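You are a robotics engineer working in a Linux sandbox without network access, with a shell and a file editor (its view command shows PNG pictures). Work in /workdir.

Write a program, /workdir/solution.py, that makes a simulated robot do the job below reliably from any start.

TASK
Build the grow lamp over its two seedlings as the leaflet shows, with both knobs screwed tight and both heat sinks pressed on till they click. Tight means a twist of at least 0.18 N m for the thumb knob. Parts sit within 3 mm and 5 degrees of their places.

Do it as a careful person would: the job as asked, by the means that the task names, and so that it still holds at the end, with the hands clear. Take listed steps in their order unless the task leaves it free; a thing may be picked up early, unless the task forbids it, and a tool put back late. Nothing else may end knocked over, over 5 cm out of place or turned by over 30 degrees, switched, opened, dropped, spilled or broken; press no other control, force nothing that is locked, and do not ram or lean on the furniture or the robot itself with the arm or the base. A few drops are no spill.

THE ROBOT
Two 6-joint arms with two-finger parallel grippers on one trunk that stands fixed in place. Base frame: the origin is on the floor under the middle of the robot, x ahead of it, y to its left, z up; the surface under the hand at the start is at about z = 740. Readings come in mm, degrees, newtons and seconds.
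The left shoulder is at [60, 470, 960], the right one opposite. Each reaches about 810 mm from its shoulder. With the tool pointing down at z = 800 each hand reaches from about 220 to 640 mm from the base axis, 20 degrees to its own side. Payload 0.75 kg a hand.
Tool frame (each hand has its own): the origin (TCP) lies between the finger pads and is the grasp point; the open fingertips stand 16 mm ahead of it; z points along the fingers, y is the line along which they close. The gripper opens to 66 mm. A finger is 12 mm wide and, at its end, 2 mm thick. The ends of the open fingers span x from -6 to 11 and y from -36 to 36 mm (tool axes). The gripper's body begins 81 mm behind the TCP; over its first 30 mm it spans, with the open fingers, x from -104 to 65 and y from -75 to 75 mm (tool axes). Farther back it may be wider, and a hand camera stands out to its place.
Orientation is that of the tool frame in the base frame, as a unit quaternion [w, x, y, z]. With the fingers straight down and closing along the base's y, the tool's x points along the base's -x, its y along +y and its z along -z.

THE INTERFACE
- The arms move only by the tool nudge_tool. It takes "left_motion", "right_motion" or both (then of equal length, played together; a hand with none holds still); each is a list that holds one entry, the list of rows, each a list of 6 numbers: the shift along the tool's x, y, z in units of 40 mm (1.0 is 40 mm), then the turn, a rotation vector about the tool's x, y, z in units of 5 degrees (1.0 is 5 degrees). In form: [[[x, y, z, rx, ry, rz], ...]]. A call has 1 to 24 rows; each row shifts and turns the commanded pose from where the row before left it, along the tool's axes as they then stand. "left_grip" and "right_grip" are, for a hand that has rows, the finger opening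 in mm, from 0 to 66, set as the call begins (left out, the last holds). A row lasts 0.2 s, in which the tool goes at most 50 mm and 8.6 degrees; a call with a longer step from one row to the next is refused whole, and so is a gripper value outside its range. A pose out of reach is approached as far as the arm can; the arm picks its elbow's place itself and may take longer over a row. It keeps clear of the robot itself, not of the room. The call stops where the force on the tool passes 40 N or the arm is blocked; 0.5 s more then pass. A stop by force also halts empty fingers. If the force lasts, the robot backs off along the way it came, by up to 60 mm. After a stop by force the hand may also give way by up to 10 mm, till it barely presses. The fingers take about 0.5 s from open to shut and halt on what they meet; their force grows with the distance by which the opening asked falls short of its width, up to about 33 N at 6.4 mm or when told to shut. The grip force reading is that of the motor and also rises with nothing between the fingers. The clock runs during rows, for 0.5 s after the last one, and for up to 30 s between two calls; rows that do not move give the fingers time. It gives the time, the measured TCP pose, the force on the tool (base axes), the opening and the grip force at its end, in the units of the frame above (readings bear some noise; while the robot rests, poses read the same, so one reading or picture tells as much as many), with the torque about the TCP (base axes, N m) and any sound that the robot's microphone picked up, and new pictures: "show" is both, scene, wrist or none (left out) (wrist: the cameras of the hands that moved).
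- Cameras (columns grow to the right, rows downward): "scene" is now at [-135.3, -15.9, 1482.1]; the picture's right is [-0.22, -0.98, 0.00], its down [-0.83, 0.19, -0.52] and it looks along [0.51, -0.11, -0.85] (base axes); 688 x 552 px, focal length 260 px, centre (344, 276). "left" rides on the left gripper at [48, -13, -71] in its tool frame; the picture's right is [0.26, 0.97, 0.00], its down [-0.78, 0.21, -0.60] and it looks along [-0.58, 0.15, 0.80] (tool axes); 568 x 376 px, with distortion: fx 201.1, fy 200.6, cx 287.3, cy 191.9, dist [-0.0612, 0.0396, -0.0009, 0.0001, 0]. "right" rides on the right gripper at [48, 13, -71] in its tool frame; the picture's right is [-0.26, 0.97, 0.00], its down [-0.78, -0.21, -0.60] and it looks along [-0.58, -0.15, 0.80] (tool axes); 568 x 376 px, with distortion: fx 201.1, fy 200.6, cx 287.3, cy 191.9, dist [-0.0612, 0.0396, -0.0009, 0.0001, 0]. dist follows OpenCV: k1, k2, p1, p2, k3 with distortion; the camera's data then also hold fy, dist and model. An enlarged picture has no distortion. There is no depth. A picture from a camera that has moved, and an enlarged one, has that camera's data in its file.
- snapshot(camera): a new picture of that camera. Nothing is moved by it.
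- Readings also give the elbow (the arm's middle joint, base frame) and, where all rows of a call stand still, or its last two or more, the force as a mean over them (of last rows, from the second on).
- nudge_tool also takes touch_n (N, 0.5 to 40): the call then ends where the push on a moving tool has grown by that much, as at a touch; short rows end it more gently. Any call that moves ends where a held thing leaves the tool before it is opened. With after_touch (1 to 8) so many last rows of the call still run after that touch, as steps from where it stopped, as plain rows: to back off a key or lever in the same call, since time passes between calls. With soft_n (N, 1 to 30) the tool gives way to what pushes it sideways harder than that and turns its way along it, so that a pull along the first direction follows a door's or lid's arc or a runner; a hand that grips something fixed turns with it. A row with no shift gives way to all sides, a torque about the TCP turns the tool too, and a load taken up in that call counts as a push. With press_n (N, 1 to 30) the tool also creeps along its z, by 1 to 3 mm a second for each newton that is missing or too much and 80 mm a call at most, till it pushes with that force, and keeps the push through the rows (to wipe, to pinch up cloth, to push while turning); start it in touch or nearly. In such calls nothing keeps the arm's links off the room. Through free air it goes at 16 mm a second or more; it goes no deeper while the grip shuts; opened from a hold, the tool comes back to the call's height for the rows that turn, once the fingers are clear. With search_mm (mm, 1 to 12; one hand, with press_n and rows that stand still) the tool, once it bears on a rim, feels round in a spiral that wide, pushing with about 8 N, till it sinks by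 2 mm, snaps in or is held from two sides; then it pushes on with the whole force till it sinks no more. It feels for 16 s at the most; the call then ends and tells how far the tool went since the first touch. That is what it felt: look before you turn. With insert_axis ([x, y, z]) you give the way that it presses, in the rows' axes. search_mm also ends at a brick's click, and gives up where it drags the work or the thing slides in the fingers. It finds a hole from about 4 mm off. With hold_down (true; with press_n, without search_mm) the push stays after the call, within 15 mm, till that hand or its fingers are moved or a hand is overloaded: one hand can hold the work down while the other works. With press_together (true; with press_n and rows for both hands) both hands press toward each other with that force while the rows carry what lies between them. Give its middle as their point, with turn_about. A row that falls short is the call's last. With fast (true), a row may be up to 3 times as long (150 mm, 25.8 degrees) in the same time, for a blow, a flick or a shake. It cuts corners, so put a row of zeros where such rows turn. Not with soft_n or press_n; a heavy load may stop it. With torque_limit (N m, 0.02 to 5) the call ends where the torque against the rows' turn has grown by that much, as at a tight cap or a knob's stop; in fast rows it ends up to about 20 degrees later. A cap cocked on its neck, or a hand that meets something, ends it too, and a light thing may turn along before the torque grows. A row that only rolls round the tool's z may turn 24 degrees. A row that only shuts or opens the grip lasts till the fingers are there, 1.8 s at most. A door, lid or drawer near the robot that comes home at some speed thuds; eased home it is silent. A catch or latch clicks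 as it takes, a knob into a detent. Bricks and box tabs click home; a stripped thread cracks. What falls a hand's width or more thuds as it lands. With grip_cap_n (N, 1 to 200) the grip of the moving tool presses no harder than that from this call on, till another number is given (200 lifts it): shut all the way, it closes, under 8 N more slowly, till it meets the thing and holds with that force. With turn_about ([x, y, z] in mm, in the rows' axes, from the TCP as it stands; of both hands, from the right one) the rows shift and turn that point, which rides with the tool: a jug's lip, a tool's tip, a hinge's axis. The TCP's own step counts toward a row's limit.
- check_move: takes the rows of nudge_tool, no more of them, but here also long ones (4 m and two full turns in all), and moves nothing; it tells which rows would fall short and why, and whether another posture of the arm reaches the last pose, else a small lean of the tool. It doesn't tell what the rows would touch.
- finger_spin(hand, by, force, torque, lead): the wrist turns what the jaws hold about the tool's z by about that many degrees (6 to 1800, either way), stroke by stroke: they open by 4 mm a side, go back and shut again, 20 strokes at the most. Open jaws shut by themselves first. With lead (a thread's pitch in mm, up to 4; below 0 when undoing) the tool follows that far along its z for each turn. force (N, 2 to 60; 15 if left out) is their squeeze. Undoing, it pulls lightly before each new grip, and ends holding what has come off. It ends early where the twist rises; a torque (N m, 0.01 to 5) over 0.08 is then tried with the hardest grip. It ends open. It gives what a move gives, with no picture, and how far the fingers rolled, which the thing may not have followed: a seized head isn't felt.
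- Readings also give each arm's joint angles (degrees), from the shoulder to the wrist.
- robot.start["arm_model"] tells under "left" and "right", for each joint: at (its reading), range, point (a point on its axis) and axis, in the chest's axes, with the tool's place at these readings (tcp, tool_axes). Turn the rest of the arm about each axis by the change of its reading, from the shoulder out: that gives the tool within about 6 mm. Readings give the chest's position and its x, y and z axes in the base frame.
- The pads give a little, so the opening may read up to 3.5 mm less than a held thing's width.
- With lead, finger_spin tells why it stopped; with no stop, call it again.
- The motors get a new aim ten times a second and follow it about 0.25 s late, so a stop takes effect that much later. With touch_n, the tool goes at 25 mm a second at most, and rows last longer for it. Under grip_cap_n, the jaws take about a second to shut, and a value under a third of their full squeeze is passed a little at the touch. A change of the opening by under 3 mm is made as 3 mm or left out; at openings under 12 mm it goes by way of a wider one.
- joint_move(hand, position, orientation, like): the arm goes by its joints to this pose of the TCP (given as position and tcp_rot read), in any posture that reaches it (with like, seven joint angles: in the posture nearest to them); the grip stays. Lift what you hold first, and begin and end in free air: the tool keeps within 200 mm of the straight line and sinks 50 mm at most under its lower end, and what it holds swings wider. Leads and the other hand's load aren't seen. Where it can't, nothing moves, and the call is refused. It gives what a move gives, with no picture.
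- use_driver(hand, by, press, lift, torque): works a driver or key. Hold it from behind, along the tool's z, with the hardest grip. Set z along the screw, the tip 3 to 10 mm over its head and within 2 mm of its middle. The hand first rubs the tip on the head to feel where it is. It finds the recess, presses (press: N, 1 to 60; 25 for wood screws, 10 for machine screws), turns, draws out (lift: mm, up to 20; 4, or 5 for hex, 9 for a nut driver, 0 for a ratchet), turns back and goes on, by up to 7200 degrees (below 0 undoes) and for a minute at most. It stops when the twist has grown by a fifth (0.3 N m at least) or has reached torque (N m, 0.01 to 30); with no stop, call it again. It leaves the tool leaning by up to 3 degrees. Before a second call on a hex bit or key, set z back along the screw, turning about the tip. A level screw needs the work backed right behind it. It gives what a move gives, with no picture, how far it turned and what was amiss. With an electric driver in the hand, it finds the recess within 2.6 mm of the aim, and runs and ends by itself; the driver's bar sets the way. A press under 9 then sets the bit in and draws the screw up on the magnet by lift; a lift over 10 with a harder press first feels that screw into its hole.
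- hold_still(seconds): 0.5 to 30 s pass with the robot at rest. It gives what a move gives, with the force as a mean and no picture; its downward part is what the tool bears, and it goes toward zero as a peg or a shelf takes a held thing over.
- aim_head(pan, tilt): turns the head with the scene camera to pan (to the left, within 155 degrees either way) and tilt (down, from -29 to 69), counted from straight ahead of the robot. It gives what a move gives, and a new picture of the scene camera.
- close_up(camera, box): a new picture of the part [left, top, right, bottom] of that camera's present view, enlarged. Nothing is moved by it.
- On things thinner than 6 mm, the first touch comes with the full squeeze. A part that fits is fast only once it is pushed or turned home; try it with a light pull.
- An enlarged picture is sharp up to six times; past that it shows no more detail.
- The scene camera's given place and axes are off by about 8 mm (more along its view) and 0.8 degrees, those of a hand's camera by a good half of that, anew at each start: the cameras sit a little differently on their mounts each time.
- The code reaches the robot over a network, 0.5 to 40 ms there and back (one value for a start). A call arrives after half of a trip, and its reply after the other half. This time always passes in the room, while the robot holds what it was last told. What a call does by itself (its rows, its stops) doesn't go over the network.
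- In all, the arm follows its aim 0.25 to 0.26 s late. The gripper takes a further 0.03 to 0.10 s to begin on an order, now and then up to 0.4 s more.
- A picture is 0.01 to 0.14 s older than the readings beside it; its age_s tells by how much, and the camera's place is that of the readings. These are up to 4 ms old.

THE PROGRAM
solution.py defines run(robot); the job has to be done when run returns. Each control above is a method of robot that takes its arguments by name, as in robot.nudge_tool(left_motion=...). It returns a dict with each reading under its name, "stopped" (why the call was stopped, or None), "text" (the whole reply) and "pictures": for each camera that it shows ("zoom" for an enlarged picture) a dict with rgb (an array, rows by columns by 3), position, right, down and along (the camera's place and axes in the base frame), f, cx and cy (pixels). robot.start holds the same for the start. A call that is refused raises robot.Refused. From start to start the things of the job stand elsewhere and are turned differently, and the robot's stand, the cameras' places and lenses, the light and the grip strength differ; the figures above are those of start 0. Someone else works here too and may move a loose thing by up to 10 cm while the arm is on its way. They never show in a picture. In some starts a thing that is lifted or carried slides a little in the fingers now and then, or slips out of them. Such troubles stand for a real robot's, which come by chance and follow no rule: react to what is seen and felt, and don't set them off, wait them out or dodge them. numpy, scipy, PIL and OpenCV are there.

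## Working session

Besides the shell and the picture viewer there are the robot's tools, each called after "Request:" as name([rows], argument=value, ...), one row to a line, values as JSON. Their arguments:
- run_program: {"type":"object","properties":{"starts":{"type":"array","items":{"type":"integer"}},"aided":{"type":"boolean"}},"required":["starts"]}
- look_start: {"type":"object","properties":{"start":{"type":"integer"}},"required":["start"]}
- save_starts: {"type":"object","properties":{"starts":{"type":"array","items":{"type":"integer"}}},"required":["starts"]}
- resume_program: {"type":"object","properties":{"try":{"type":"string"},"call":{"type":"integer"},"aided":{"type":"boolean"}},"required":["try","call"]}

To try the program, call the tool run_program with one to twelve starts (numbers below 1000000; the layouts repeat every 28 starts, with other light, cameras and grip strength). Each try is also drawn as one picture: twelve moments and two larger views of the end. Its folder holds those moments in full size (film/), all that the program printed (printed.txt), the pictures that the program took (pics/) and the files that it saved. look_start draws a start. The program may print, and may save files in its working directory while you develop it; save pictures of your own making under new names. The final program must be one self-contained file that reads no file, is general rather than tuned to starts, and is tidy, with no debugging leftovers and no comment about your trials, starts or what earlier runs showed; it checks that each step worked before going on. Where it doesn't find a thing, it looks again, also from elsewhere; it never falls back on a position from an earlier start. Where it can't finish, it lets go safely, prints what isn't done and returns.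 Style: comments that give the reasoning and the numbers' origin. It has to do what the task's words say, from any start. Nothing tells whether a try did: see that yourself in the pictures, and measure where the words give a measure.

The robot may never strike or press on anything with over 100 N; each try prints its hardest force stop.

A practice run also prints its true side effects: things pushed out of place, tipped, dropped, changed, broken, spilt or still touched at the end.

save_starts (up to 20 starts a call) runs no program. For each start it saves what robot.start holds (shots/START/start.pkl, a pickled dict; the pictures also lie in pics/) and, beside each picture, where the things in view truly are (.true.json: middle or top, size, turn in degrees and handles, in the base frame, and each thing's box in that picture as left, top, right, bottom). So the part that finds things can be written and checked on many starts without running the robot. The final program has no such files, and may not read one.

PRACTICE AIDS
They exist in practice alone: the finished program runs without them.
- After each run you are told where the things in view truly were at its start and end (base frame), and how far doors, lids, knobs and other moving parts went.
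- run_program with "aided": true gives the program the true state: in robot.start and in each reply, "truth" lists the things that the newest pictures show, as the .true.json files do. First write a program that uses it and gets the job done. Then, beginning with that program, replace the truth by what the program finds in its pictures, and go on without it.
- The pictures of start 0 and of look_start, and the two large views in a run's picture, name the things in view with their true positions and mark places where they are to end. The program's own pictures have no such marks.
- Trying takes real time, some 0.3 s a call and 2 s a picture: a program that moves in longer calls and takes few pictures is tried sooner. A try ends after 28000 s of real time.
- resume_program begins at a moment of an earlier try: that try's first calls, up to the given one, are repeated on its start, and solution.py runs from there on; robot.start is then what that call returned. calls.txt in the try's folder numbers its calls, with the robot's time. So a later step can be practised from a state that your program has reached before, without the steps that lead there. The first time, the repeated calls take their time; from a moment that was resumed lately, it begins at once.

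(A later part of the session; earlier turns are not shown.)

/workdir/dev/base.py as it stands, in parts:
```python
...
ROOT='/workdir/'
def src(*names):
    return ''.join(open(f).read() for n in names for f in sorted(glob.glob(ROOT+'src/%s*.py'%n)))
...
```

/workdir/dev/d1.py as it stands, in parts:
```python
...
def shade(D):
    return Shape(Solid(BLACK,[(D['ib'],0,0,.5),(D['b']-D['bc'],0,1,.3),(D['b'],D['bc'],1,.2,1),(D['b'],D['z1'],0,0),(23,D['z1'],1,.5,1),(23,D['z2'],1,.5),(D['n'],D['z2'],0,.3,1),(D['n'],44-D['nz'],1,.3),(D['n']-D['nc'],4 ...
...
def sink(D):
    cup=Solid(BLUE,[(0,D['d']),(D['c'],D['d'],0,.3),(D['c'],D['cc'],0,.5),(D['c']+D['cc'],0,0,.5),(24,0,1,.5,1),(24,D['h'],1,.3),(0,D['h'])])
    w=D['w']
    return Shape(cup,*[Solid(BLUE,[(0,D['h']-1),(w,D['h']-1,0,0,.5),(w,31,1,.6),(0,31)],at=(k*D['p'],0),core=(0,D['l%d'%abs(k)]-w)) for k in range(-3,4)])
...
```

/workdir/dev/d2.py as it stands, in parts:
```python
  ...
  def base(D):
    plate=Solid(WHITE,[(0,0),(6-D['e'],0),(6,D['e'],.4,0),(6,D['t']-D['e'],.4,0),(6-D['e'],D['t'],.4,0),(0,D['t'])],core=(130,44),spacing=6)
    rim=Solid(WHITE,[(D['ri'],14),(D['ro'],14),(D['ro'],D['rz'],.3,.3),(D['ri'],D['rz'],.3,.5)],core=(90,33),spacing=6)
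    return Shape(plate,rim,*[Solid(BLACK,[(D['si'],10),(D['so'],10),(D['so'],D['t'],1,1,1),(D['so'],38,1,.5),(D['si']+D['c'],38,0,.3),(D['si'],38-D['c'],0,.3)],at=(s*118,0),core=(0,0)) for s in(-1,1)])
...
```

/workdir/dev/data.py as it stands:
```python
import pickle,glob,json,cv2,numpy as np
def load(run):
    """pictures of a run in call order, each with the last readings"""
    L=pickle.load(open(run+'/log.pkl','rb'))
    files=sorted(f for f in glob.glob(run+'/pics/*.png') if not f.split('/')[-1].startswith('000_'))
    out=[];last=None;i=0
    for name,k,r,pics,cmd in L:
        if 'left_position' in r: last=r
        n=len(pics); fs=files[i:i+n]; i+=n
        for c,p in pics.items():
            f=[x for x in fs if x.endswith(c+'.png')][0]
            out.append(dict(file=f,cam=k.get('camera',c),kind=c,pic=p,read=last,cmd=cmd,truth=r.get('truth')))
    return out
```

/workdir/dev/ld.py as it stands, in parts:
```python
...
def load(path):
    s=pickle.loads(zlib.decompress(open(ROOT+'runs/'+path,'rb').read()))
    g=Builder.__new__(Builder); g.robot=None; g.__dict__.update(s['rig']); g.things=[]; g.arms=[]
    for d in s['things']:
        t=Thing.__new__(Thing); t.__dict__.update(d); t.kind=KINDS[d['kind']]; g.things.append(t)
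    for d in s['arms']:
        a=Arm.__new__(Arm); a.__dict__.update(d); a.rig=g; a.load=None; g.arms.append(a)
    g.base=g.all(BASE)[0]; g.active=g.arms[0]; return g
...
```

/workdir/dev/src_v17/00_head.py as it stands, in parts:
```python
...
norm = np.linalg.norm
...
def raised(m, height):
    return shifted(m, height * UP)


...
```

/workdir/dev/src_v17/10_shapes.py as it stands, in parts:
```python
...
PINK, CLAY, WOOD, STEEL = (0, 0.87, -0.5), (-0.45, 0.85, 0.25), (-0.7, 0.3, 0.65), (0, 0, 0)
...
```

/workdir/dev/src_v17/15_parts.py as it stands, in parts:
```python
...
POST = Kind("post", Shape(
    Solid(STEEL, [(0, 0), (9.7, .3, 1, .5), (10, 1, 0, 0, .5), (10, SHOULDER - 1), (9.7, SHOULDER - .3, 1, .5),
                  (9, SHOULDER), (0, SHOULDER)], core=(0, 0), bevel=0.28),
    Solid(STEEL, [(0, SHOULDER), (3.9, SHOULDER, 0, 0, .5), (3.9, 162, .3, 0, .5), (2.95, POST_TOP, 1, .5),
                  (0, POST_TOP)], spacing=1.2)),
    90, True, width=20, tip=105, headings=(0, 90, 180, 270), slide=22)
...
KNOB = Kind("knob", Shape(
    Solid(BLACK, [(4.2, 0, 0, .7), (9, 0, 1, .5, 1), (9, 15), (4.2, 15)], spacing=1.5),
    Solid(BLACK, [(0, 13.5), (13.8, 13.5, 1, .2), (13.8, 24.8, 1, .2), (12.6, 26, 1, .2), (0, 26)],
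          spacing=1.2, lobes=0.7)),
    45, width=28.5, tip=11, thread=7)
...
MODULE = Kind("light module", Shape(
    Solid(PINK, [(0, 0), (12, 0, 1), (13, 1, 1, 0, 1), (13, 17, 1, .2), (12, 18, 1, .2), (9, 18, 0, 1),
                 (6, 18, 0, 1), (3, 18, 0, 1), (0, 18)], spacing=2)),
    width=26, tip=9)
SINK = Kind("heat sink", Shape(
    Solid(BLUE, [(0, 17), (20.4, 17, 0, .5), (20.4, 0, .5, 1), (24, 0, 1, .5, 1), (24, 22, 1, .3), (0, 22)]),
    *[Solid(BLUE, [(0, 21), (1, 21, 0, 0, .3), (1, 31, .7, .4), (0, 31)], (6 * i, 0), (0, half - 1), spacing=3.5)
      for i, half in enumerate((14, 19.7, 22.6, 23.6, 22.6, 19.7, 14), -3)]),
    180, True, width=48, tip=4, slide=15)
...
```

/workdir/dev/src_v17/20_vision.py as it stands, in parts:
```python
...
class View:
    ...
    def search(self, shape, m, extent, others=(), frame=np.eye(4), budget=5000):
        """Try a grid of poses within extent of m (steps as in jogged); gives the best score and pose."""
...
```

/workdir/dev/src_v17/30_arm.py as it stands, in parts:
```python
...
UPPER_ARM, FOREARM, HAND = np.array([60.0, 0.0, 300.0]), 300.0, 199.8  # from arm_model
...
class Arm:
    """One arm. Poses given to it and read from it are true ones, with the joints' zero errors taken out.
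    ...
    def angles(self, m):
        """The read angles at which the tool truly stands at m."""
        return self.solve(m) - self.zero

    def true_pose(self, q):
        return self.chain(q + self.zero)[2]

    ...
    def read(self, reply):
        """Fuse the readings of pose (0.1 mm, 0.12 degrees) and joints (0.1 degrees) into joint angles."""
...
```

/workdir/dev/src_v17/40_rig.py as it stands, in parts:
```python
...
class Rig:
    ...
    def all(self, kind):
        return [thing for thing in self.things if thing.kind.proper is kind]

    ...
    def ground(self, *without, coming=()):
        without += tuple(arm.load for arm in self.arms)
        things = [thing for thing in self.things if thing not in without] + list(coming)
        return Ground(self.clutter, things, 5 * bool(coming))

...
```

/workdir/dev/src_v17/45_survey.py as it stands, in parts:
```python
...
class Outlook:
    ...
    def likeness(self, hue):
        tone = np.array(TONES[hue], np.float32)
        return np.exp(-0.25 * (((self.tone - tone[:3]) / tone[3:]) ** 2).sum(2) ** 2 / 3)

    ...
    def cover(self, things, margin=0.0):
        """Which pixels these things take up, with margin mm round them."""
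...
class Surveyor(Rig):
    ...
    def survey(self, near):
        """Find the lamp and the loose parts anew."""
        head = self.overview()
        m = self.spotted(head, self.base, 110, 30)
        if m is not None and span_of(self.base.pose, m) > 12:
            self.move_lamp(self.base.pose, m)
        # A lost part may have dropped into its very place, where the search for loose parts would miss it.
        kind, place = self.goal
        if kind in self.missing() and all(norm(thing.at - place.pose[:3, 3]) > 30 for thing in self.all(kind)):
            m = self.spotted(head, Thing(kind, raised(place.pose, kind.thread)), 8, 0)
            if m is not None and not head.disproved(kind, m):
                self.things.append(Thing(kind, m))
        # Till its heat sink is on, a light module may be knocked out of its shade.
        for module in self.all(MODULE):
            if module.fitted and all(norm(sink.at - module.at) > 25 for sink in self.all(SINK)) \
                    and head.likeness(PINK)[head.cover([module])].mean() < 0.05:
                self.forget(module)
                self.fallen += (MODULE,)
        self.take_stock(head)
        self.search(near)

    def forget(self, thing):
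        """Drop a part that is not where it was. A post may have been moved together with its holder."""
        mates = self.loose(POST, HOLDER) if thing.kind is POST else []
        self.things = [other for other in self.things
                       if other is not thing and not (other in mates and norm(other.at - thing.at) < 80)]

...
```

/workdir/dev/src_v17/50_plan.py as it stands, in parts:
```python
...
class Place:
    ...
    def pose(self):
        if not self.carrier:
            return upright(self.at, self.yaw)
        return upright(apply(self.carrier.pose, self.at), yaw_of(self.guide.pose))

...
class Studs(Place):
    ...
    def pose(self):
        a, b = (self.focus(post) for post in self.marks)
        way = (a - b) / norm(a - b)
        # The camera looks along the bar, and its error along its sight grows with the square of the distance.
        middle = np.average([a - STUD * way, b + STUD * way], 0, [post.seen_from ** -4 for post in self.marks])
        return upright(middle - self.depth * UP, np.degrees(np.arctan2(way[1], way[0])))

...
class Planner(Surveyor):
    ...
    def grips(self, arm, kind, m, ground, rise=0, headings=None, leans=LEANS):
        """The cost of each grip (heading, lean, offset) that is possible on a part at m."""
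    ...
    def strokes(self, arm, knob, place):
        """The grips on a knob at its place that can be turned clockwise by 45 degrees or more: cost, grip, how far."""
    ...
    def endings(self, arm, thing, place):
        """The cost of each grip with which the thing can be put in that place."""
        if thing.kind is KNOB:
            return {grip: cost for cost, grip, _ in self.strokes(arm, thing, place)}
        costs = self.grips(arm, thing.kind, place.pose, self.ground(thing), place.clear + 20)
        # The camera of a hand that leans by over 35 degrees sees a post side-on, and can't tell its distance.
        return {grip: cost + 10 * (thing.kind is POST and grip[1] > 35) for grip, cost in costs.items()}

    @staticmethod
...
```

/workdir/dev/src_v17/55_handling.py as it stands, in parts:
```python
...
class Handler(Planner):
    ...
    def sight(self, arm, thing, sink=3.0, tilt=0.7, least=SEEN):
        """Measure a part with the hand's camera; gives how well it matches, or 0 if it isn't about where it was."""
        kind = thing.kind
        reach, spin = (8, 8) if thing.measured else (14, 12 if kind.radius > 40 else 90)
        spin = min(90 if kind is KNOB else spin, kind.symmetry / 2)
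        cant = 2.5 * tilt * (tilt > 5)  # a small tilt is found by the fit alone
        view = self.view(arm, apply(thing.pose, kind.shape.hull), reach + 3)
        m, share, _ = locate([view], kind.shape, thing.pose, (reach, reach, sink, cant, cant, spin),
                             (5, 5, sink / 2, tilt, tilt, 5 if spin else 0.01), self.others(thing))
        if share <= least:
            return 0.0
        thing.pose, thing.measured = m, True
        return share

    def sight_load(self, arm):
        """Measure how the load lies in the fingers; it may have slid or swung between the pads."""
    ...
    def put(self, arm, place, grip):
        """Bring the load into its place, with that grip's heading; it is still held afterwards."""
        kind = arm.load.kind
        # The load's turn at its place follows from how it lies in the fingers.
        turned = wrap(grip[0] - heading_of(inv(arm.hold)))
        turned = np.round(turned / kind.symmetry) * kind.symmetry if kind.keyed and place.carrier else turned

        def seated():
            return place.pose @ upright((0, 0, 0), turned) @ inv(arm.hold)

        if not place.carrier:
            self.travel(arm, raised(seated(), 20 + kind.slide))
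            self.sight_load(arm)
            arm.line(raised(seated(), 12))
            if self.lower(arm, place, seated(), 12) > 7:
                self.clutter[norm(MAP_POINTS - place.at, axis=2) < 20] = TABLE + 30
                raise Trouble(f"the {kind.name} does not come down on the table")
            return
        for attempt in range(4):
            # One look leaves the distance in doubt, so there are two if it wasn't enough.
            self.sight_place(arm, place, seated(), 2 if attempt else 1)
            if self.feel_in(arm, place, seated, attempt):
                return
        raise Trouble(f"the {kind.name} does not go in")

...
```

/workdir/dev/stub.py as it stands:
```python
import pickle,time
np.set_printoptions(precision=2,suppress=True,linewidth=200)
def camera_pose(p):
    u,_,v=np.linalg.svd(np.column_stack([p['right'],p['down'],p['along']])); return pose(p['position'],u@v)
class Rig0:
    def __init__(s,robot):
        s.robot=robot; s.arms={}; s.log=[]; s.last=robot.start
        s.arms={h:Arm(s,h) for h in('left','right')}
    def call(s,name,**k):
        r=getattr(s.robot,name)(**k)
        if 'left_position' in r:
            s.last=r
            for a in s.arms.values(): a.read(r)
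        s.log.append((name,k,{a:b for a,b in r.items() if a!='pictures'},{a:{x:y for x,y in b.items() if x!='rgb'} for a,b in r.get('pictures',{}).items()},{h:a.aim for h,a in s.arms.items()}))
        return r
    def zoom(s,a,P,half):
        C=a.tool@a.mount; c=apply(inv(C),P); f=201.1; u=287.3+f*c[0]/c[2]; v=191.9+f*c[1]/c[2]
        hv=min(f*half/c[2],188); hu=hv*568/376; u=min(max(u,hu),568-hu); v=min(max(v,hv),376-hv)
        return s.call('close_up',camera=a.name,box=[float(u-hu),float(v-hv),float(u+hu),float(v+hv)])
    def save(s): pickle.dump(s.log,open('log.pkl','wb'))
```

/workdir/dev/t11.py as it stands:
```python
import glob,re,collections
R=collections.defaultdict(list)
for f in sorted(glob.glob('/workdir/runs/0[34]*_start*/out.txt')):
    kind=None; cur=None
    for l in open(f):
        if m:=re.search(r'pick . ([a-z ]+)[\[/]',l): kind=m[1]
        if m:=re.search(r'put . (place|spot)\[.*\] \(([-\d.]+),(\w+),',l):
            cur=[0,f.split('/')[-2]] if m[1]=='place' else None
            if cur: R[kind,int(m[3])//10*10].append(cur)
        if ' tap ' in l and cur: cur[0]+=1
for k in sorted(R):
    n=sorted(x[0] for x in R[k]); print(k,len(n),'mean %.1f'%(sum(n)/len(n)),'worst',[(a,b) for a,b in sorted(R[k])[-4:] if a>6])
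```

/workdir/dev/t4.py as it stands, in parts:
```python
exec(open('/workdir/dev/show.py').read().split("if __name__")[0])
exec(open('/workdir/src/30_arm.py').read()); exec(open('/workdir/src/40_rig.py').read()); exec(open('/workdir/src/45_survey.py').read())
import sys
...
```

View /workdir/pics/a.png

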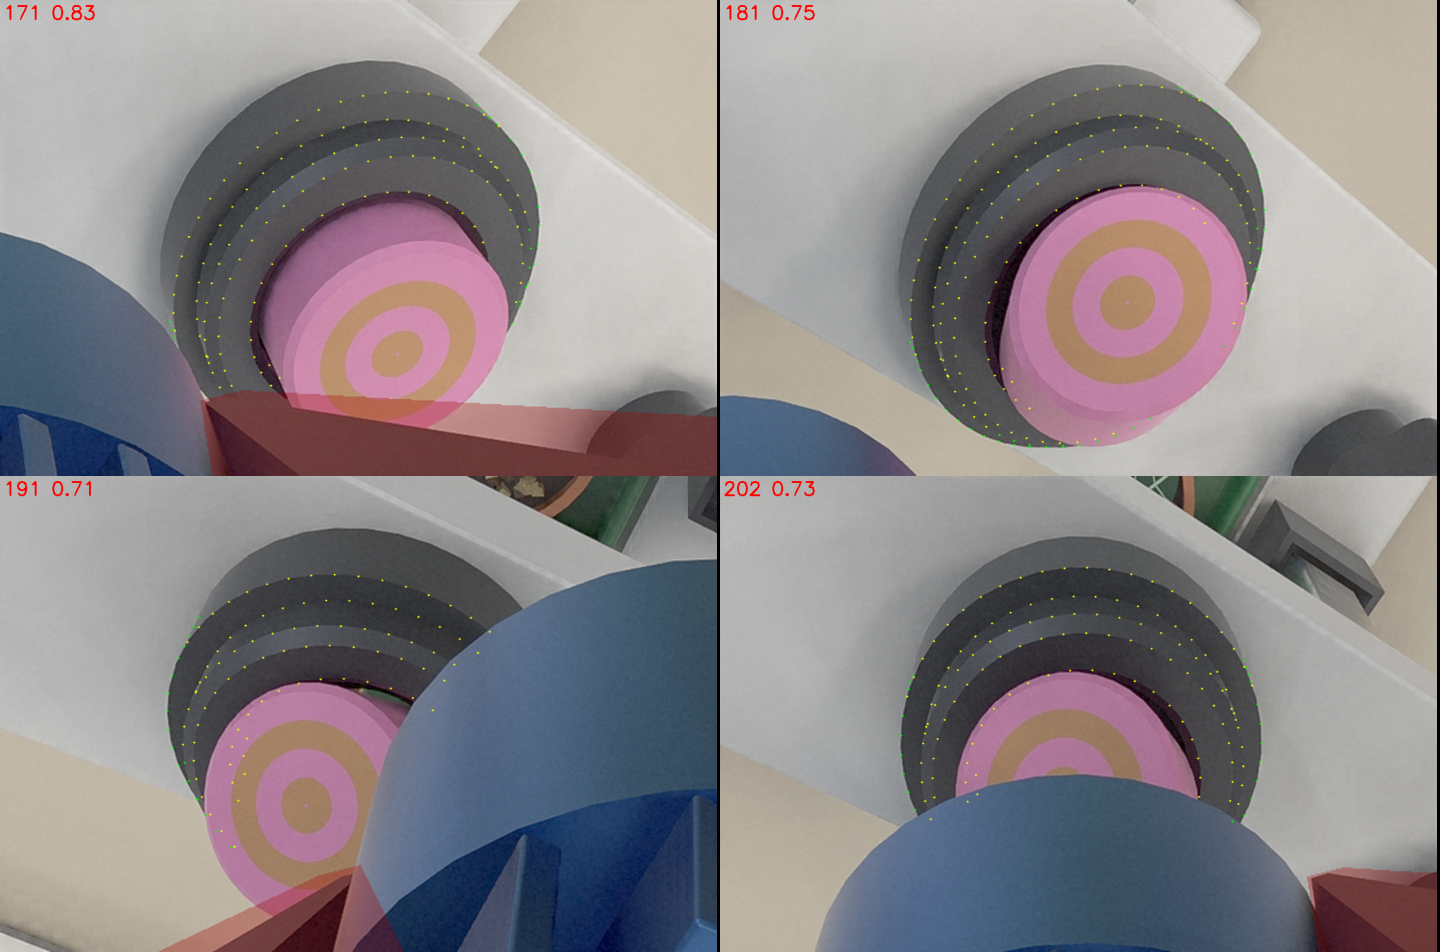

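```bash
cd /workdir && export OMP_NUM_THREADS=1 && cat > dev/t32.py <<'EOF'
exec(open('/workdir/dev/base.py').read()); exec(src('15')); exec(src('30'))
import zlib,re
R=[]
for run in sorted(glob.glob(ROOT+'runs/0[345]*_start*')):
    if not os.path.exists(run+'/cp_0.bin') or not os.path.exists(run+'/log.pkl'): continue
    try: S=pickle.loads(zlib.decompress(open(run+'/cp_0.bin','rb').read())); L=pickle.load(open(run+'/log.pkl','rb'))
    except Exception as e: continue
    A=[]
    for d in S['arms']:
        a=Arm.__new__(Arm); a.__dict__.update(d); A.append(a)
    kind=cur=None
    for l in open(run+'/out.txt'):
        if m:=re.search(r'pick . ([a-z ]+)[\[/]',l): kind=m[1]
        if m:=re.search(r'put . (place|spot)\[.*\] \(([-\d.]+),(\w+),',l):
            cur=dict(run=run.split('/')[-1],kind=kind,lean=int(m[3]),h=[]) if m[1]=='place' else None
        if ' tap ' in l and cur is not None:
            if not cur['h']:
                n=int(l.split()[0]); i=int(' tap L ' in l); a=A[i]; t=a.true_pose(L[n-1][3][i][0])
                cur['dq']=(a.angles(raised(t,-5))-a.angles(raised(t,5)))/10; cur['span']=norm(t[:3,3]-HAND*t[:3,2]-a.shoulder); cur['n']=n; R.append(cur)
            cur['h'].append(float(l.split()[-1]))
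pickle.dump(R,open('/tmp/taps.pkl','wb'))
print(len(R))
for kinds in (['heat sink'],['light module'],['shade'],['knob'],['bar'],['post','pot','saucer']):
    print(kinds)
    for lo,hi in ((-1,-.03),(-.03,-.01),(-.01,.01),(.01,.02),(.02,.03),(.03,.045),(.045,.06),(.06,1)):
        n=np.array([len(r['h']) for r in R if r['kind'] in kinds and lo<=r['dq'][1]<hi]); sp=[r['span'] for r in R if r['kind'] in kinds and lo<=r['dq'][1]<hi]
        if len(n): print('  dq1 %.3f..%.3f n=%d mean %.1f >3: %d  >6: %d max %d span %.0f-%.0f'%(lo,hi,len(n),n.mean(),(n>3).sum(),(n>6).sum(),n.max(),min(sp),max(sp)))
for r in R:
    if len(r['h'])>(7 if r['kind']=='knob' else 4): print(r['run'],r['n'],r['kind'],r['lean'],r['dq'].round(3),round(r['span']),np.round(r['h'][:8],1),len(r['h']))
EOF
python3 dev/t32.py
```

```text
1165
['heat sink']
  dq1 -0.030..-0.010 n=9 mean 4.6 >3: 2  >6: 1 max 24 span 582-587
  dq1 -0.010..0.010 n=45 mean 2.0 >3: 3  >6: 2 max 24 span 571-587
  dq1 0.010..0.020 n=22 mean 1.0 >3: 0  >6: 0 max 2 span 559-581
  dq1 0.020..0.030 n=19 mean 1.0 >3: 0  >6: 0 max 1 span 546-580
  dq1 0.030..0.045 n=29 mean 1.0 >3: 0  >6: 0 max 2 span 514-572
  dq1 0.045..0.060 n=15 mean 1.1 >3: 0  >6: 0 max 2 span 479-527
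  dq1 0.060..1.000 n=3 mean 1.0 >3: 0  >6: 0 max 1 span 431-483
['light module']
  dq1 -1.000..-0.030 n=1 mean 5.0 >3: 1  >6: 0 max 5 span 588-588
  dq1 -0.030..-0.010 n=12 mean 1.8 >3: 1  >6: 0 max 4 span 579-587
  dq1 -0.010..0.010 n=64 mean 1.3 >3: 1  >6: 0 max 4 span 567-586
  dq1 0.010..0.020 n=31 mean 1.0 >3: 0  >6: 0 max 2 span 558-579
  dq1 0.020..0.030 n=10 mean 1.0 >3: 0  >6: 0 max 1 span 546-570
  dq1 0.030..0.045 n=20 mean 1.6 >3: 1  >6: 1 max 12 span 509-546
  dq1 0.045..0.060 n=5 mean 1.0 >3: 0  >6: 0 max 1 span 494-504
['shade']
  dq1 -1.000..-0.030 n=2 mean 2.0 >3: 0  >6: 0 max 2 span 587-591
  dq1 -0.030..-0.010 n=11 mean 2.6 >3: 2  >6: 0 max 5 span 579-590
  dq1 -0.010..0.010 n=24 mean 2.5 >3: 4  >6: 2 max 8 span 572-588
  dq1 0.010..0.020 n=22 mean 1.0 >3: 0  >6: 0 max 2 span 568-584
  dq1 0.020..0.030 n=30 mean 1.0 >3: 0  >6: 0 max 2 span 549-587
  dq1 0.030..0.045 n=25 mean 1.0 >3: 0  >6: 0 max 1 span 526-580
  dq1 0.045..0.060 n=14 mean 1.1 >3: 0  >6: 0 max 3 span 491-534
  dq1 0.060..1.000 n=16 mean 1.1 >3: 0  >6: 0 max 2 span 398-500
['knob']
  dq1 -1.000..-0.030 n=1 mean 2.0 >3: 0  >6: 0 max 2 span 587-587
  dq1 -0.030..-0.010 n=15 mean 2.2 >3: 0  >6: 0 max 3 span 580-586
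  dq1 -0.010..0.010 n=27 mean 3.2 >3: 3  >6: 2 max 16 span 566-583
  dq1 0.010..0.020 n=19 mean 2.1 >3: 0  >6: 0 max 3 span 556-572
  dq1 0.020..0.030 n=31 mean 2.0 >3: 0  >6: 0 max 2 span 541-568
  dq1 0.030..0.045 n=47 mean 2.3 >3: 2  >6: 2 max 9 span 499-550
  dq1 0.045..0.060 n=25 mean 4.3 >3: 3  >6: 3 max 28 span 464-506
  dq1 0.060..1.000 n=2 mean 2.0 >3: 0  >6: 0 max 2 span 413-473
['bar']
  dq1 -0.030..-0.010 n=1 mean 3.0 >3: 0  >6: 0 max 3 span 588-588
  dq1 -0.010..0.010 n=1 mean 2.0 >3: 0  >6: 0 max 2 span 579-579
  dq1 0.010..0.020 n=10 mean 1.8 >3: 1  >6: 0 max 4 span 567-588
  dq1 0.020..0.030 n=6 mean 4.0 >3: 3  >6: 2 max 9 span 554-586
  dq1 0.030..0.045 n=15 mean 2.5 >3: 4  >6: 1 max 7 span 524-571
  dq1 0.045..0.060 n=29 mean 2.4 >3: 6  >6: 2 max 8 span 483-553
  dq1 0.060..1.000 n=26 mean 2.3 >3: 4  >6: 3 max 12 span 450-525
['post', 'pot', 'saucer']
  dq1 -0.010..0.010 n=1 mean 2.0 >3: 0  >6: 0 max 2 span 586-586
  dq1 0.010..0.020 n=5 mean 3.2 >3: 2  >6: 0 max 5 span 582-591
  dq1 0.020..0.030 n=7 mean 2.9 >3: 2  >6: 1 max 7 span 574-584
  dq1 0.030..0.045 n=27 mean 1.7 >3: 3  >6: 0 max 6 span 564-592
  dq1 0.045..0.060 n=53 mean 2.8 >3: 6  >6: 6 max 24 span 513-602
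  dq1 0.060..1.000 n=388 mean 1.1 >3: 2  >6: 0 max 4 span 380-598
030_start53 240 post 25 [ 0.    0.04  0.13  0.02 -0.15 -0.06] 575 [23.6 20.7 21.3 22.3  1.1] 5
030_start58 247 bar 20 [ 0.    0.09  0.07  0.12 -0.07 -0.18] 450 [27.1 25.6 29.7 29.  28.7 28.7 65.7 65.5] 12
031_start40 193 post 45 [ 0.    0.04  0.11  0.06 -0.12 -0.12] 592 [20.9 17.5 19.  18.7 20.6 20.8] 6
031_start41 230 bar 20 [ 0.    0.06  0.1   0.01 -0.15 -0.03] 520 [24.8 24.1 35.2 24.7 26.5 31.7] 6
031_start55 751 shade 35 [ 0.   -0.02  0.23 -0.   -0.21  0.  ] 590 [30.3 24.8 25.7 24.4 -0.1] 5
031_start56 225 bar 15 [ 0.    0.05  0.11  0.02 -0.15 -0.04] 519 [23.8 23.9 24.  24.1 24.2 23.8  0.7] 7
035_start43 221 post 0 [ 0.    0.05  0.1  -0.   -0.15  0.  ] 538 [20.3 20.3 19.9 21.6 19.4 20.7 21.1 21.5] 24
035_start57 202 bar 30 [ 0.    0.07  0.1   0.06 -0.14 -0.1 ] 479 [22.5 22.6 22.3 22.9 -1.2] 5
035_start57 630 shade 20 [ 0.    0.    0.19  0.01 -0.19 -0.01] 576 [24.1 24.2 25.  26.   0.6] 5
035_start62 213 post 15 [ 0.    0.03  0.14  0.01 -0.17 -0.03] 577 [22.4 22.8 19.2 22.2 19.7 20.   1.5] 7
035_start63 210 bar 30 [ 0.    0.06  0.1   0.06 -0.14 -0.1 ] 486 [23.3 22.5 22.8 22.6 23.4 24.1 22.7 -1.2] 8
035_start64 610 shade 30 [ 0.   -0.01  0.2   0.   -0.2  -0.01] 586 [26.4 24.6 28.7 26.4 31.6 26.5  2.9] 7
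036_start66 244 bar 20 [ 0.    0.05  0.11  0.03 -0.16 -0.05] 511 [21.2 22.5 22.8 22.7 -1.4] 5
036_start68 286 bar 20 [ 0.    0.04  0.13  0.02 -0.16 -0.05] 542 [26.1 25.1 25.2 25.7 25.8 25.   1.4] 7
036_start68 527 knob 25 [ 0.    0.03  0.14  0.   -0.17 -0.01] 546 [12.3  9.4  9.4  9.4  9.6  9.5  9.7 10.7] 9
036_start73 185 post 45 [ 0.    0.05  0.1   0.07 -0.12 -0.11] 583 [21.8 22.2 19.6 22.3 20.7 19.2 19.5 19.7] 10
036_start77 696 light module 15 [ 0.    0.04  0.13 -0.   -0.17  0.01] 520 [10.   3.8  5.7  3.8  3.6  7.3  3.7  3.7] 12
037_start78 412 knob 10 [ 0.    0.01  0.18  0.   -0.19 -0.  ] 571 [13.5 13.7 13.5 13.5 13.5 13.4 13.6 13.7] 16
037_start79 203 post 40 [ 0.    0.05  0.09  0.06 -0.13 -0.09] 572 [23.4 23.4 22.8 21.5 16.8 23.   1. ] 7
037_start80 224 bar 10 [ 0.    0.05  0.11  0.01 -0.16 -0.03] 512 [18.4 23.  15.9 17.7 22.5 -1.1] 6
040_start91 145 post 5 [ 0.    0.05  0.1   0.   -0.16 -0.01] 541 [20.9 20.4 21.9 19.9 19.6 22.  21.1 20.8] 9
040_start91 762 heat sink 20 [ 0.   -0.01  0.2  -0.   -0.2   0.01] 582 [5.7 5.8 6.8 6.7 1.5] 5
040_start92 238 bar 35 [ 0.    0.07  0.08  0.07 -0.13 -0.11] 507 [23.  22.6 22.7 23.9 22.6 24.3 24.7 24.2] 9
040_start94 583 light module 10 [ 0.   -0.03  0.25  0.   -0.22 -0.  ] 588 [ 5.8  6.3 11.9  5.9  1. ] 5
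044_start105 289 bar 15 [ 0.    0.04  0.13  0.02 -0.16 -0.05] 546 [24.1 23.8 23.1 23.9 -0.2] 5
044_start106 445 knob 10 [ 0.   -0.    0.2  -0.   -0.19  0.  ] 577 [12.4  9.7  9.8  9.6 12.4  9.9 12.3 10.2] 14
044_start108 397 knob 20 [ 0.    0.03  0.14  0.01 -0.17 -0.01] 545 [12.2  9.5  9.7  9.4  9.5  9.4 12.1 10. ] 9
047_start100 401 bar 25 [ 0.    0.06  0.1   0.04 -0.15 -0.07] 519 [22.6 22.7 22.3 24.8 22.3 22.3 23.1 -0.5] 8
047_start100 683 knob 0 [ 0.    0.05  0.12 -0.   -0.17  0.  ] 506 [ -0.4  -1.   -1.3  -1.2  -1.1  -1.9  -1.4 -10.9] 28
047_start107 602 post 40 [ 0.    0.05  0.1   0.06 -0.13 -0.09] 578 [25.4 22.  22.6 24.7 21.9 22.4 22.6 22.8] 17
047_start107 1082 knob 0 [ 0.    0.05  0.11 -0.   -0.17  0.  ] 505 [ -9.3  -8.1  -9.3  -9.6  -9.4 -10.2  -7.4 -10.7] 28
048_start107 256 post 40 [ 0.    0.06  0.09  0.06 -0.12 -0.1 ] 570 [20.8 24.1 23.1 22.7 21.6 21.3 21.6 22.7] 24
048_start110 258 post 15 [ 0.    0.01  0.17  0.01 -0.18 -0.03] 586 [23.2 23.5 23.  23.3  1.1] 5
052_start124 279 bar 25 [ 0.    0.04  0.12  0.03 -0.15 -0.07] 535 [24.5 20.1 24.4 24.4  0.3] 5
052_start125 715 heat sink 10 [ 0.   -0.02  0.22 -0.   -0.2   0.  ] 584 [ 5.4  5.7  5.1 18.6 12. ] 5
052_start125 777 heat sink 10 [ 0.   -0.02  0.23 -0.   -0.21  0.  ] 584 [12.7  6.6  6.9  6.7 10.1 10.2  6.6  6.8] 24
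052_start125 986 heat sink 10 [ 0.   -0.01  0.21 -0.   -0.2   0.01] 581 [6.4 6.6 6.  6.7 6.2 6.9 6.4 6.5] 24
052_start125 1204 heat sink 10 [ 0.   -0.01  0.21 -0.   -0.2   0.01] 582 [ 5.  10.5  6.6  6.8  5.1  5.9 11.7  5.5] 11
052_start129 580 shade 30 [ 0.   -0.    0.2   0.01 -0.19 -0.02] 586 [17.8 22.1 26.3 25.3 25.4 30.1 25.8  0.7] 8
052_start130 242 bar 15 [ 0.    0.02  0.15  0.01 -0.17 -0.04] 564 [22.2 21.4 22.4 20.1 22.2 22.  -0.6] 7
052_start132 276 bar 20 [ 0.    0.02  0.15  0.01 -0.17 -0.05] 562 [22.7 23.5 22.6 23.9  0.7] 5
052_start133 294 bar 15 [ 0.    0.03  0.14  0.01 -0.17 -0.04] 554 [23.3 23.4 23.9 23.9 22.4 23.7 23.5 23.8] 9
```

```bash
cd /workdir && export OMP_NUM_THREADS=1 && cat > /tmp/ed.py <<'EOF'
def sub(f,a,b):
    p='/workdir/'+f; s=open(p).read(); assert s.count(a)==1,(f,a,s.count(a)); open(p,'w').write(s.replace(a,b))
sub('src/50_plan.py','''        if thing.kind is KNOB:
            return {grip: cost for cost, grip, _ in self.strokes(arm, thing, place)}
        costs = self.grips(arm, thing.kind, place.pose, self.ground(thing), place.clear + 20)
        # The camera of a hand that leans by over 35 degrees sees a post side-on, and can't tell its distance.
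        return {grip: cost + 10 * (thing.kind is POST and grip[1] > 35) for grip, cost in costs.items()}
''','''        kind = thing.kind
        if kind is KNOB:
            costs = {grip: cost for cost, grip, _ in self.strokes(arm, thing, place)}
        else:
            costs = self.grips(arm, kind, place.pose, self.ground(thing), place.clear + 20)
        for grip in costs:
            # Near full stretch the shoulder hardly turns as the hand sinks (degrees a mm), so it sticks and jerks.
            tool = place.pose @ kind.grip(*grip)
            costs[grip] += 100 * max(0, 0.015 - (arm.angles(tool) - arm.angles(raised(tool, 1)))[1])
            # The camera of a hand that leans by over 35 degrees sees a post side-on, and can't tell its distance.
            costs[grip] += 10 * (kind is POST and grip[1] > 35)
        return costs
''')
sub('src/55_handling.py','''        for attempt in range(4):
''','''        # A heat sink that won't go on may have unseated the module under it, so it is not tried for long.
        for attempt in range(2 if kind is SINK else 4):
''')
sub('src/45_survey.py','''        # Till its heat sink is on, a light module may be knocked out of its shade.
        for module in self.all(MODULE):
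            if module.fitted and all(norm(sink.at - module.at) > 25 for sink in self.all(SINK)) \\
                    and head.likeness(PINK)[head.cover([module])].mean() < 0.05:
                self.forget(module)
                self.fallen += (MODULE,)
''','''        # Till its heat sink is on, a light module may be knocked out of its shade, or cocked in it by that sink.
        for module in self.all(MODULE):
            if module.fitted and all(norm(sink.at - module.at) > 25 for sink in self.all(SINK)):
                if head.likeness(PINK)[head.cover([module])].mean() < 0.05:
                    self.forget(module)
                    self.fallen += (MODULE,)
                elif kind is SINK and norm(module.at - place.pose[:3, 3]) < 25:
                    module.fitted = module.measured = False
''')
EOF
python3 /tmp/ed.py && cat dev/f1.py | head -70
```

```text
"""Kinematic dry run of the whole job: python3 f1.py [-v] layouts..."""
import sys,pickle,glob,json,time,traceback
ROOT='/workdir/'
exec(''.join(open(f).read() for f in sorted(glob.glob(ROOT+'src/*.py'))))
np.set_printoptions(precision=1,suppress=True,linewidth=200)
NAMES={'lamp base':BASE,'pot saucer':SAUCER,'lamp bar':BAR,'square post':POST,'seedling pot':POT,'lamp shade':SHADE,'light module':MODULE,'thumb knob':KNOB,'heat sink':SINK,'post holder':HOLDER}
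class Fake:
    def __init__(s,n): s.start=pickle.load(open(ROOT+'shots/%d/start.pkl'%n,'rb'))
class S: calls=0; rows=0; out=''; turned=0; ends={}; worst=99; rng=None
def follow(a,path,pace=30.,learn=.6,**o):
    rows=a.paced(path,pace) if pace else path; S.calls+=-(-len(rows)//24); S.rows+=len(rows); who=sys._getframe(1).f_code.co_name
    sl=min(a.slack(a.true_pose(q)) for q in rows)
    if sl<-5 and who!='press': S.out+=' [slack %.0f %s]'%(sl,sys._getframe(2).f_code.co_name)
    y=yaw_of(a.tool); q0=a.q; a.plan=np.array(rows[-1]); a.q=a.plan.copy()
    if who=='stroke' and not learn:
        S.turned=sys._getframe(1).f_locals['knob'].turned+12; a.twist=.05+.3*(S.turned>2170); S.back=12*(S.turned>2170)
    if who=='press': a.q=q0; a.rig.snapped=True
    if a.load: a.load.pose=a.tool@a.hold
    a.aim=a.chain(a.q)[2]
def grip(a,opening,force=200,rows=1):
    a.opening=float(opening); a.gap=opening or S.kind.width-1; S.calls+=1; S.rows+=4; return a.gap
Arm.follow=follow; Arm.grip=grip
class G(Builder):
    def call(s,*a,**k): pass
    def sight(s,arm,t,**k):
        if not t.measured and S.noise: t.pose=upright(t.at+S.rng.normal(0,1,3)*(2,2,0),yaw_of(t.pose)+S.rng.normal(0,2 if t.kind.radius>40 else 8))
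        if t.kind is KNOB and sys._getframe(1).f_code.co_name=='stroke': t.pose=t.pose@upright((0,0,0),S.back)
        t.measured=True; return True
    def sight_load(s,arm): pass
    def sight_mark(s,arm,place,mark,kind,earlier=()):
        view=s.masked(View(arm.lens,arm.tool@arm.mount),arm,arm.tool); focus=place.focus(mark)
        e=view.outline(mark.kind.shape,mark.pose,s.others(mark))[0]; w=e.weight[norm(apply(mark.pose,e.at)-focus,axis=1)<kind.surround].sum()
        if w<14: S.out+='(w%d)'%w
        return view if w>8 else None
    def tap(s,arm,place,tool):
        h=Builder.tap(s,arm,place,tool); return h if not arm.load.kind.thread else 10 if norm((tool@arm.hold-place.pose)[:2,3])>3 else 6.5
    def sits(s,arm,t,place): t.pose=shifted(t.pose,(0,0,place.pose[2,3]-t.at[2])); return True
    def survey(s,near):
        for a in s.arms: s.park(a)
    def forget(s,t):
        if t.kind is KNOB: Builder.forget(s,t)
    def press(s,*a):
        S.out+=' press:%s%d'%(s.best_grip(FINS,a[0].pose,s.ground(a[0]))[1].name[0],s.best_grip(FINS,a[0].pose,s.ground(a[0]))[2][1]); return Builder.press(s,*a)
    def drags(s,*a):
        for o in Builder.drags(s,*a): S.ends[id(o[2])]=o; yield o
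    def drag(s,bar,arm,tools):
        m=S.ends[id(tools)][3]; S.out+=' drag:%s%d'%(arm.name[0],10*len(tools)-20); p=bar.pose; Builder.drag(s,bar,arm,tools); bar.pose=m; bar.measured=False
    def screw(s,knob,place):
        n=S.calls; r=Builder.screw(s,knob,place); S.out+='/%s%.0f:%d'%(s.active.name[0],180-tilt_of(s.active.tool),S.calls-n)+('DOUBT' if s.doubts else ''); return r
    def pick(s,arm,t,grip):
        S.kind=t.kind; S.out+=' %s:%s%d'%(t.kind.name.split()[-1][:3],arm.name[0],grip[1])+('@%d'%grip[2] if grip[2] else '')
        r=Builder.pick(s,arm,t,grip); S.out+='' if r else '?'; return r
    def put(s,arm,place,grip):
        S.out+='' if place.carrier else '>'; Builder.put(s,arm,place,grip)
    def route(s,arm,goal):
        try: return Builder.route(s,arm,goal)
        except Trouble: S.fail=(s,arm,goal); pickle.dump((arm.name,arm.q,goal),open('/tmp/route.pkl','wb')); raise
    def recover(s): raise RuntimeError
def world(n,seed=0):
    g=G(Fake(n)); T=json.load(open(ROOT+'shots/%d/pics/000_scene.true.json'%n))['things']; S.rng=np.random.default_rng(seed+n); S.noise=seed>0
    g.things=[Thing(NAMES[t['name']],upright((*t['centre'][:2],t['foot_top_z'][0]),t['yaw'])) for t in T if t['name'] in NAMES]
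    if not g.all(HOLDER):
        P=g.all(POST); d=P[1].at-P[0].at; g.things.append(Thing(HOLDER,upright((*(P[0].at+d/2)[:2],TABLE),np.degrees(np.arctan2(d[1],d[0]))-90)))
    g.base=B=g.all(BASE)[0]; B.fitted=True; g.clutter,g.table=pickle.load(open(ROOT+'dev/clutter28.pkl','rb'))[n]
    if S.noise:
        for a in g.arms: a.zero=S.rng.normal(0,1,6)*(.5,.4,.4,1.5,1,1.5)
    return g
if __name__=='__main__':
  seed=int(sys.argv[1])
  for n in map(int,sys.argv[2:]):
```

```bash
cd /workdir/dev && export OMP_NUM_THREADS=1 && ls -lt /tmp/*.txt /tmp/*.out *.txt 2>/dev/null | head; (python3 f1.py 1 $(seq 0 13) > /tmp/dry_a.txt 2>&1 &  python3 f1.py 1 $(seq 14 27) > /tmp/dry_b.txt 2>&1; wait); cat /tmp/dry_a.txt /tmp/dry_b.txt | cut -c1-330
```

```text
-rw-r--r-- 1 agent agent 3143 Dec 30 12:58 /tmp/dry_b.txt
-rw-r--r-- 1 agent agent 2924 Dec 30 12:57 /tmp/dry_a.txt
-rw-r--r-- 1 agent agent 3097 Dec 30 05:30 /tmp/f1b.txt
-rw-r--r-- 1 agent agent 2924 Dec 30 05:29 /tmp/f1a.txt
-rw-r--r-- 1 agent agent 1153 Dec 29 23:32 /tmp/b.txt
-rw-r--r-- 1 agent agent 1149 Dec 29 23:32 /tmp/a.txt
-rw-r--r-- 1 agent agent 5887 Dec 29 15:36 /tmp/dry1.txt
 0 sau:r0 pot:r15 pot:l10 pos:l0> pos:r0 pos:l20? pos:l20 bar:r15@60? bar:r30@60 kno:r0/r0:71 kno:r0> kno:l5/l0:71 sha:r0 sha:r20 mod:r0 mod:l15 sin:r0? sin:r0 press:r0 sin:r25? sin:r25 press:l15 | 508 calls 3444 rows 25s
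 1 sau:l0 pot:l5 pot:l30 pos:l30? pos:l30 pos:l0 bar:l30@60 kno:r10/r10:108 kno:r20> kno:l0/l0:71 sha:r20 sha:r0> sha:l0 mod:l20 mod:l30 sin:r20 press:l15 sin:l15? sin:l15 press:l0 | 537 calls 3652 rows 24s
 2 sau:r0 drag:r30 pot:r15? pot:r20 pot:l0 sin:r0> pos:l0> pos:r0 pos:l5? pos:l5 bar:r20@60 kno:r0/r0:71 kno:r10> kno:l0/l0:71 sha:r0 sha:r20 mod:r5 mod:l10 sin:r5 press:r5 sin:l10 press:l10 | 533 calls 3589 rows 37s
 3 sau:l0 pot:l0 pot:l0 pos:l15? pos:l15 pos:l0 bar:l10 kno:r15/r15:122 kno:r5? kno:r0> kno:l0/l0:71 sha:l15 sha:r5> sha:l0 mod:l5 mod:l0 sin:r25 press:l5 sin:r10? sin:r10> sin:l0 press:l0 | 580 calls 3921 rows 33s
 4 sau:l0 pot:l10 pot:l0 pos:l15 pos:l0 bar:l10 kno:r20/r20:138 kno:r25> kno:l0/l0:71 sha:r30 sha:l35 mod:l10 mod:l30 sin:l10 press:l5 sin:r15> sin:l0 press:l0 | 570 calls 3740 rows 26s
 5 sau:r0 pot:r5 pot:l15 pos:l0? pos:l0> pos:r0 pos:l5 bar:r25 kno:r0/r0:71 kno:r25/l10:123 sha:r0 sha:r10? sha:r20 mod:r0 mod:l20 sin:r5? sin:r0 press:r0 sin:r10 press:r10 | 539 calls 3698 rows 33s
 6 sau:l0 drag:l50 pot:l0 pot:l0 mod:l5> pos:l15? pos:l15 pos:l5 bar:l20 kno:r15/r20:122 kno:r30> kno:l0/l0:71 sha:l5 sha:r5> sha:l0 mod:l5 mod:l30 sin:r30? sin:r30 press:l5 sin:l0? sin:l0 press:l0 | 572 calls 3827 rows 35s
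 7 sau:r0 drag:r70 pot:l20 pot:l0 pos:l5? pos:l0> pos:r0 pos:l20? pos:l25 bar:r15 kno:r0/r0:71 kno:r0> kno:l0/l0:71 sha:r0 sha:r25 mod:r5 mod:r25 sin:r5 press:r0 sin:r25 press:l10 | 512 calls 3520 rows 36s
 8 sau:l5 drag:r70 pot:l15 pot:l0 mod:r0> pos:l0> pos:r0 pos:l5 bar:r25 kno:r0/r0:71 kno:r5> kno:l0/l0:71 sha:r10 sha:r35 mod:r15 mod:l10 sin:r10 press:r10 sin:l25 press:l5 | 527 calls 3585 rows 34s
 9 sau:l0 drag:l10 pot:l5 pot:l0 mod:r0> pos:l30? pos:l30 pos:l0 bar:l20@60 kno:r25/r30:138 kno:l0/l0:71 sha:r35 sha:r30> sha:l0 mod:l20 mod:l35 sin:l20 press:l15 sin:r15> sin:l0 press:l0 | 596 calls 3915 rows 28s
10 sau:r0 pot:l25 pot:l5 pos:l0? pos:l0> pos:r0 pos:l10 bar:r20@60 kno:r0/r0:71 kno:r0> kno:l5/l0:71 sha:r0 sha:r25 mod:r5 mod:l20 sin:r5 press:r0 sin:r25 press:l15 | 512 calls 3498 rows 33s
11 sau:r0 pot:l25 pot:l5 mod:l0> kno:l45> pos:l0> pos:r0 pos:l10? pos:l10 bar:l35@30 kno:r0/r0:71 kno:l0/l0:71 sha:r5 sha:r35 mod:r10 mod:l15 sin:r5? sin:r5 press:r5 sin:r25 press:l10 | 526 calls 3596 rows 38s
12 sau:l0 drag:l10 pot:l15 pot:l15 pos:l0> pos:r15 pos:l5? pos:l5 bar:l30@60 kno:r20/r25:122 kno:r30> kno:l0/l0:71 sha:r30 sha:r50 mod:l25 mod:r0> mod:l10 sin:r30? sin:r30 press:l25 sin:r0> sin:l5 press:l5 | 601 calls 4056 rows 34s
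13 sau:r0 pot:l10 pot:r35 pos:l0? pos:l0> pos:r0 pos:l10? pos:l15 bar:r25@30 kno:r0/r0:71 kno:r25/l10:113 sha:r5 sha:r10? sha:r10 mod:r0 mod:r15 sin:r0 press:r0 sin:r15 press:r10 | 527 calls 3573 rows 33s
14 sau:l0 drag:l30 pot:l5 pot:l0? pot:l0 pos:l30 pos:l0? pos:l0 bar:l35@60 kno:r30/l30:164 kno:r15> kno:l0/l0:71 sha:r40 sha:r5> sha:l0 mod:l15 mod:l0 sin:l30 press:l15 sin:l30? sin:l25 press:l0 | 598 calls 3912 rows 24s
15 sau:l5 drag:r50 pot:l15 pot:l0 sin:r0> pos:l0> pos:r0 pos:l0 bar:r25@30? bar:r15@60 kno:r0/r0:71 kno:r0> kno:l0/l0:71 sha:r5 sha:r30 mod:l25 mod:l10 sin:r10 press:r10 sin:r30 press:l5 | 528 calls 3601 rows 36s
16 sau:l0 drag:l10 pot:l5 pot:l0 sha:r0> sin:r5> pos:l30 pos:l15 bar:l15? bar:l20 kno:r5/r0:71 kno:r15> kno:l0/l0:71 sha:l15 sha:r40 mod:l15 mod:l25 sin:r20 press:l15 sin:r0? sin:r40 press:l0 | 532 calls 3575 rows 40s
17 sau:l0 sha:r0> drag:r130 pot:l15 pot:l10 pos:l0> pos:r0 pos:l20? pos:l15 bar:r25 kno:r5/r0:71 kno:r5> kno:l0/l0:71 sha:r15 sha:r35 mod:r25 mod:l5 sin:r15? sin:r15 press:r15 sin:r0> sin:l5 press:l5 | 550 calls 3746 rows 42s
18 sau:l5 pot:l15 pot:l0 pos:l0? pos:l0> pos:r0 pos:l5? pos:l0 bar:l30 kno:r0/r0:71 kno:r0> kno:l0/l0:71 sha:r15 sha:r35 mod:r15 mod:l10 sin:r15 press:r15 sin:r35 press:l5 | 503 calls 3398 rows 30s
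19 sau:r0 drag:r50 pot:l25 pot:l5 mod:l0> pos:l20? pos:l15> pos:r0 pos:l35? pos:l30 bar:r15@30? drag:r10 bar:r25 kno:r0/r0:71 kno:r10> kno:l0/l0:71 sha:r5 sha:r20 mod:r10 mod:l15 sin:r5 press:r5 sin:r30? sin:r25 press:l15 | 543 calls 3684 rows 41s
20 sau:l20 drag:l30 pot:l25 pos:l5? pos:l5> pot:l20 pos:r0 pos:l0 bar:l20@60? bar:l25@60 kno:r10/r5:112 kno:r20> kno:l5/l0:71 sha:r20 sha:r35 mod:r20 mod:l15 sin:r20 press:r20 sin:r40? sin:r40 press:l15 | 549 calls 3731 rows 27s
21 sau:r0 pot:l0 pot:l0> pot:r0 sin:r0> pos:l0> pos:r0 pos:l0? pos:l0 bar:l15@60? bar:l20@60 kno:r0/r0:71 mod:r15? kno:r50/l0:72 sha:r0 sha:r20 mod:r5 mod:r25 sin:r0 press:r0 sin:r25 press:l10 | 528 calls 3606 rows 34s
22 sau:l0 drag:l70 pot:l0 pot:l0 mod:r0> pos:l25? pos:l25 pos:l0? pos:l0 bar:l5? bar:l10 kno:r15/r15:122 kno:r15> kno:l0/l0:71 sha:r25 sha:r25> sha:l0 mod:l10 mod:r0> mod:l0 sin:l10 press:l10 sin:l30? sin:l30 press:l0 | 599 calls 3945 rows 36s
23 sau:l0 drag:l50 pot:l10 pot:l0 kno:r0> pos:l35 pos:l0? pos:l0 bar:l25 kno:r5/r0:71 kno:r0> kno:l0/l0:71 sha:r15 sha:r35 mod:r20 mod:l0 sin:r15 press:r15 sin:r35 press:l0 | 509 calls 3450 rows 31s
24 sau:l0 pot:l0 pot:l0 mod:l0> pos:l10? pos:l10 pos:l0 bar:l10 kno:r15/r15:122 kno:r25> kno:l0/l0:71 sha:r25 sha:r5> sha:l0 mod:l15 mod:l35 sin:l5 press:l0 sin:r0? sin:r0> sin:l0 press:l0 | 592 calls 3895 rows 33s
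25 sau:r0 drag:r50 pot:r10 pos:l0? pos:l0> pot:l30 mod:r0> kno:r0> pos:r0 pos:l25 bar:r15 kno:r0/r0:71 kno:r10/r10:122 sha:r0 sha:r10 mod:r0 mod:r5 sin:r0? sin:r0 press:r0 sin:r20? sin:r20 press:r0 | 579 calls 3822 rows 46s
26 sau:l0 drag:l50 pot:l0 pot:l0 sha:r0> pos:l15 pos:l0 bar:l10 kno:r15/r15:138 kno:r20> kno:l0/l0:71 sha:l20 sha:r0> sha:l0 mod:l10 mod:r50 sin:l5 press:l5 sin:r5> sin:l0 press:l0 | 608 calls 4022 rows 39s
27 sau:r20 sha:r5> drag:r130 pot:r40 pot:l30 kno:r0> pos:l15? pos:l20> pos:r5 pos:l35? pos:l35 bar:r35 kno:r10/r10:108 kno:r0> kno:l30/l30:163 sha:r20 sha:r35 mod:r20 mod:l40 sin:r20 press:r20 sin:r0> sin:l35 press:r40 | 703 calls 4687 rows 42s
```

```bash
cd /workdir && echo old: $(cat /tmp/f1a.txt /tmp/f1b.txt | grep -o '>' | wc -l) new: $(cat /tmp/dry_a.txt /tmp/dry_b.txt | grep -o '>' | wc -l); cat /tmp/f1a.txt /tmp/f1b.txt | sed 's/.*kno:[rl][0-9]*\/[rl][0-9]*:[0-9]* sha/sha/; s/|.*//' | cat -n | sed -n '5p;10p;13p;15p;17p;21p;27p;28p'; for f in "/tmp/f1a.txt /tmp/f1b.txt" "/tmp/dry_a.txt /tmp/dry_b.txt"; do cat $f | grep -oE '(sha|mod|sin):[rl][0-9]+ ' | awk -F'[rl]' '{l=$NF+0; n++; s+=l; if(l>=35)a++; if(l>=40)b++} END{print n, s/n, a, b}'; done; python3 dev/t11.py | grep -E "shade|module|sink"
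```

```text
old: 78 new: 78
     5	sha:r30 sha:l35 mod:l10 mod:l30 sin:l5 press:l5 sin:r15> sin:l0 press:l0 
    10	sha:r35 sha:r30> sha:l0 mod:l15 mod:l35 sin:l20 press:l15 sin:r15> sin:l0 press:l0 
    13	sha:r25 sha:r50 mod:l20 mod:r0> mod:l5 sin:r30? sin:r30 press:l25 sin:r0> sin:l5 press:l5 
    15	sha:r40 sha:r5> sha:l0 mod:l10 mod:l0 sin:l30 press:l15 sin:l30? sin:l25 press:l0 
    17	sha:l15 sha:r40 mod:l15 mod:l25 sin:r15 press:l15 sin:r0? sin:r40 press:l0 
    21	sha:r15 sha:r35 mod:r15 mod:l10 sin:r15 press:r20 sin:r35? sin:r35 press:l15 
    27	sha:l20 sha:r0> sha:l0 mod:l5 mod:r50 sin:l5 press:l5 sin:r5> sin:l0 press:l0 
    28	sha:r15 sha:r35 mod:r20 mod:l35 sin:r20 press:r20 sin:r0> sin:l35 press:r40 
168 14.0179 20 5
168 15.6845 21 7
('heat sink', 0) 35 mean 1.1 worst []
('heat sink', 10) 24 mean 1.1 worst []
('heat sink', 20) 43 mean 1.2 worst []
('heat sink', 30) 13 mean 1.2 worst []
('heat sink', 40) 5 mean 1.0 worst []
('light module', 0) 52 mean 1.1 worst []
('light module', 10) 43 mean 1.6 worst [(12, '036_start77')]
('light module', 20) 15 mean 1.1 worst []
('light module', 30) 7 mean 1.1 worst []
('shade', 0) 31 mean 1.1 worst []
('shade', 10) 16 mean 1.5 worst []
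('shade', 20) 34 mean 1.6 worst []
('shade', 30) 30 mean 1.5 worst [(7, '035_start64')]
('shade', 40) 5 mean 1.0 worst []
```

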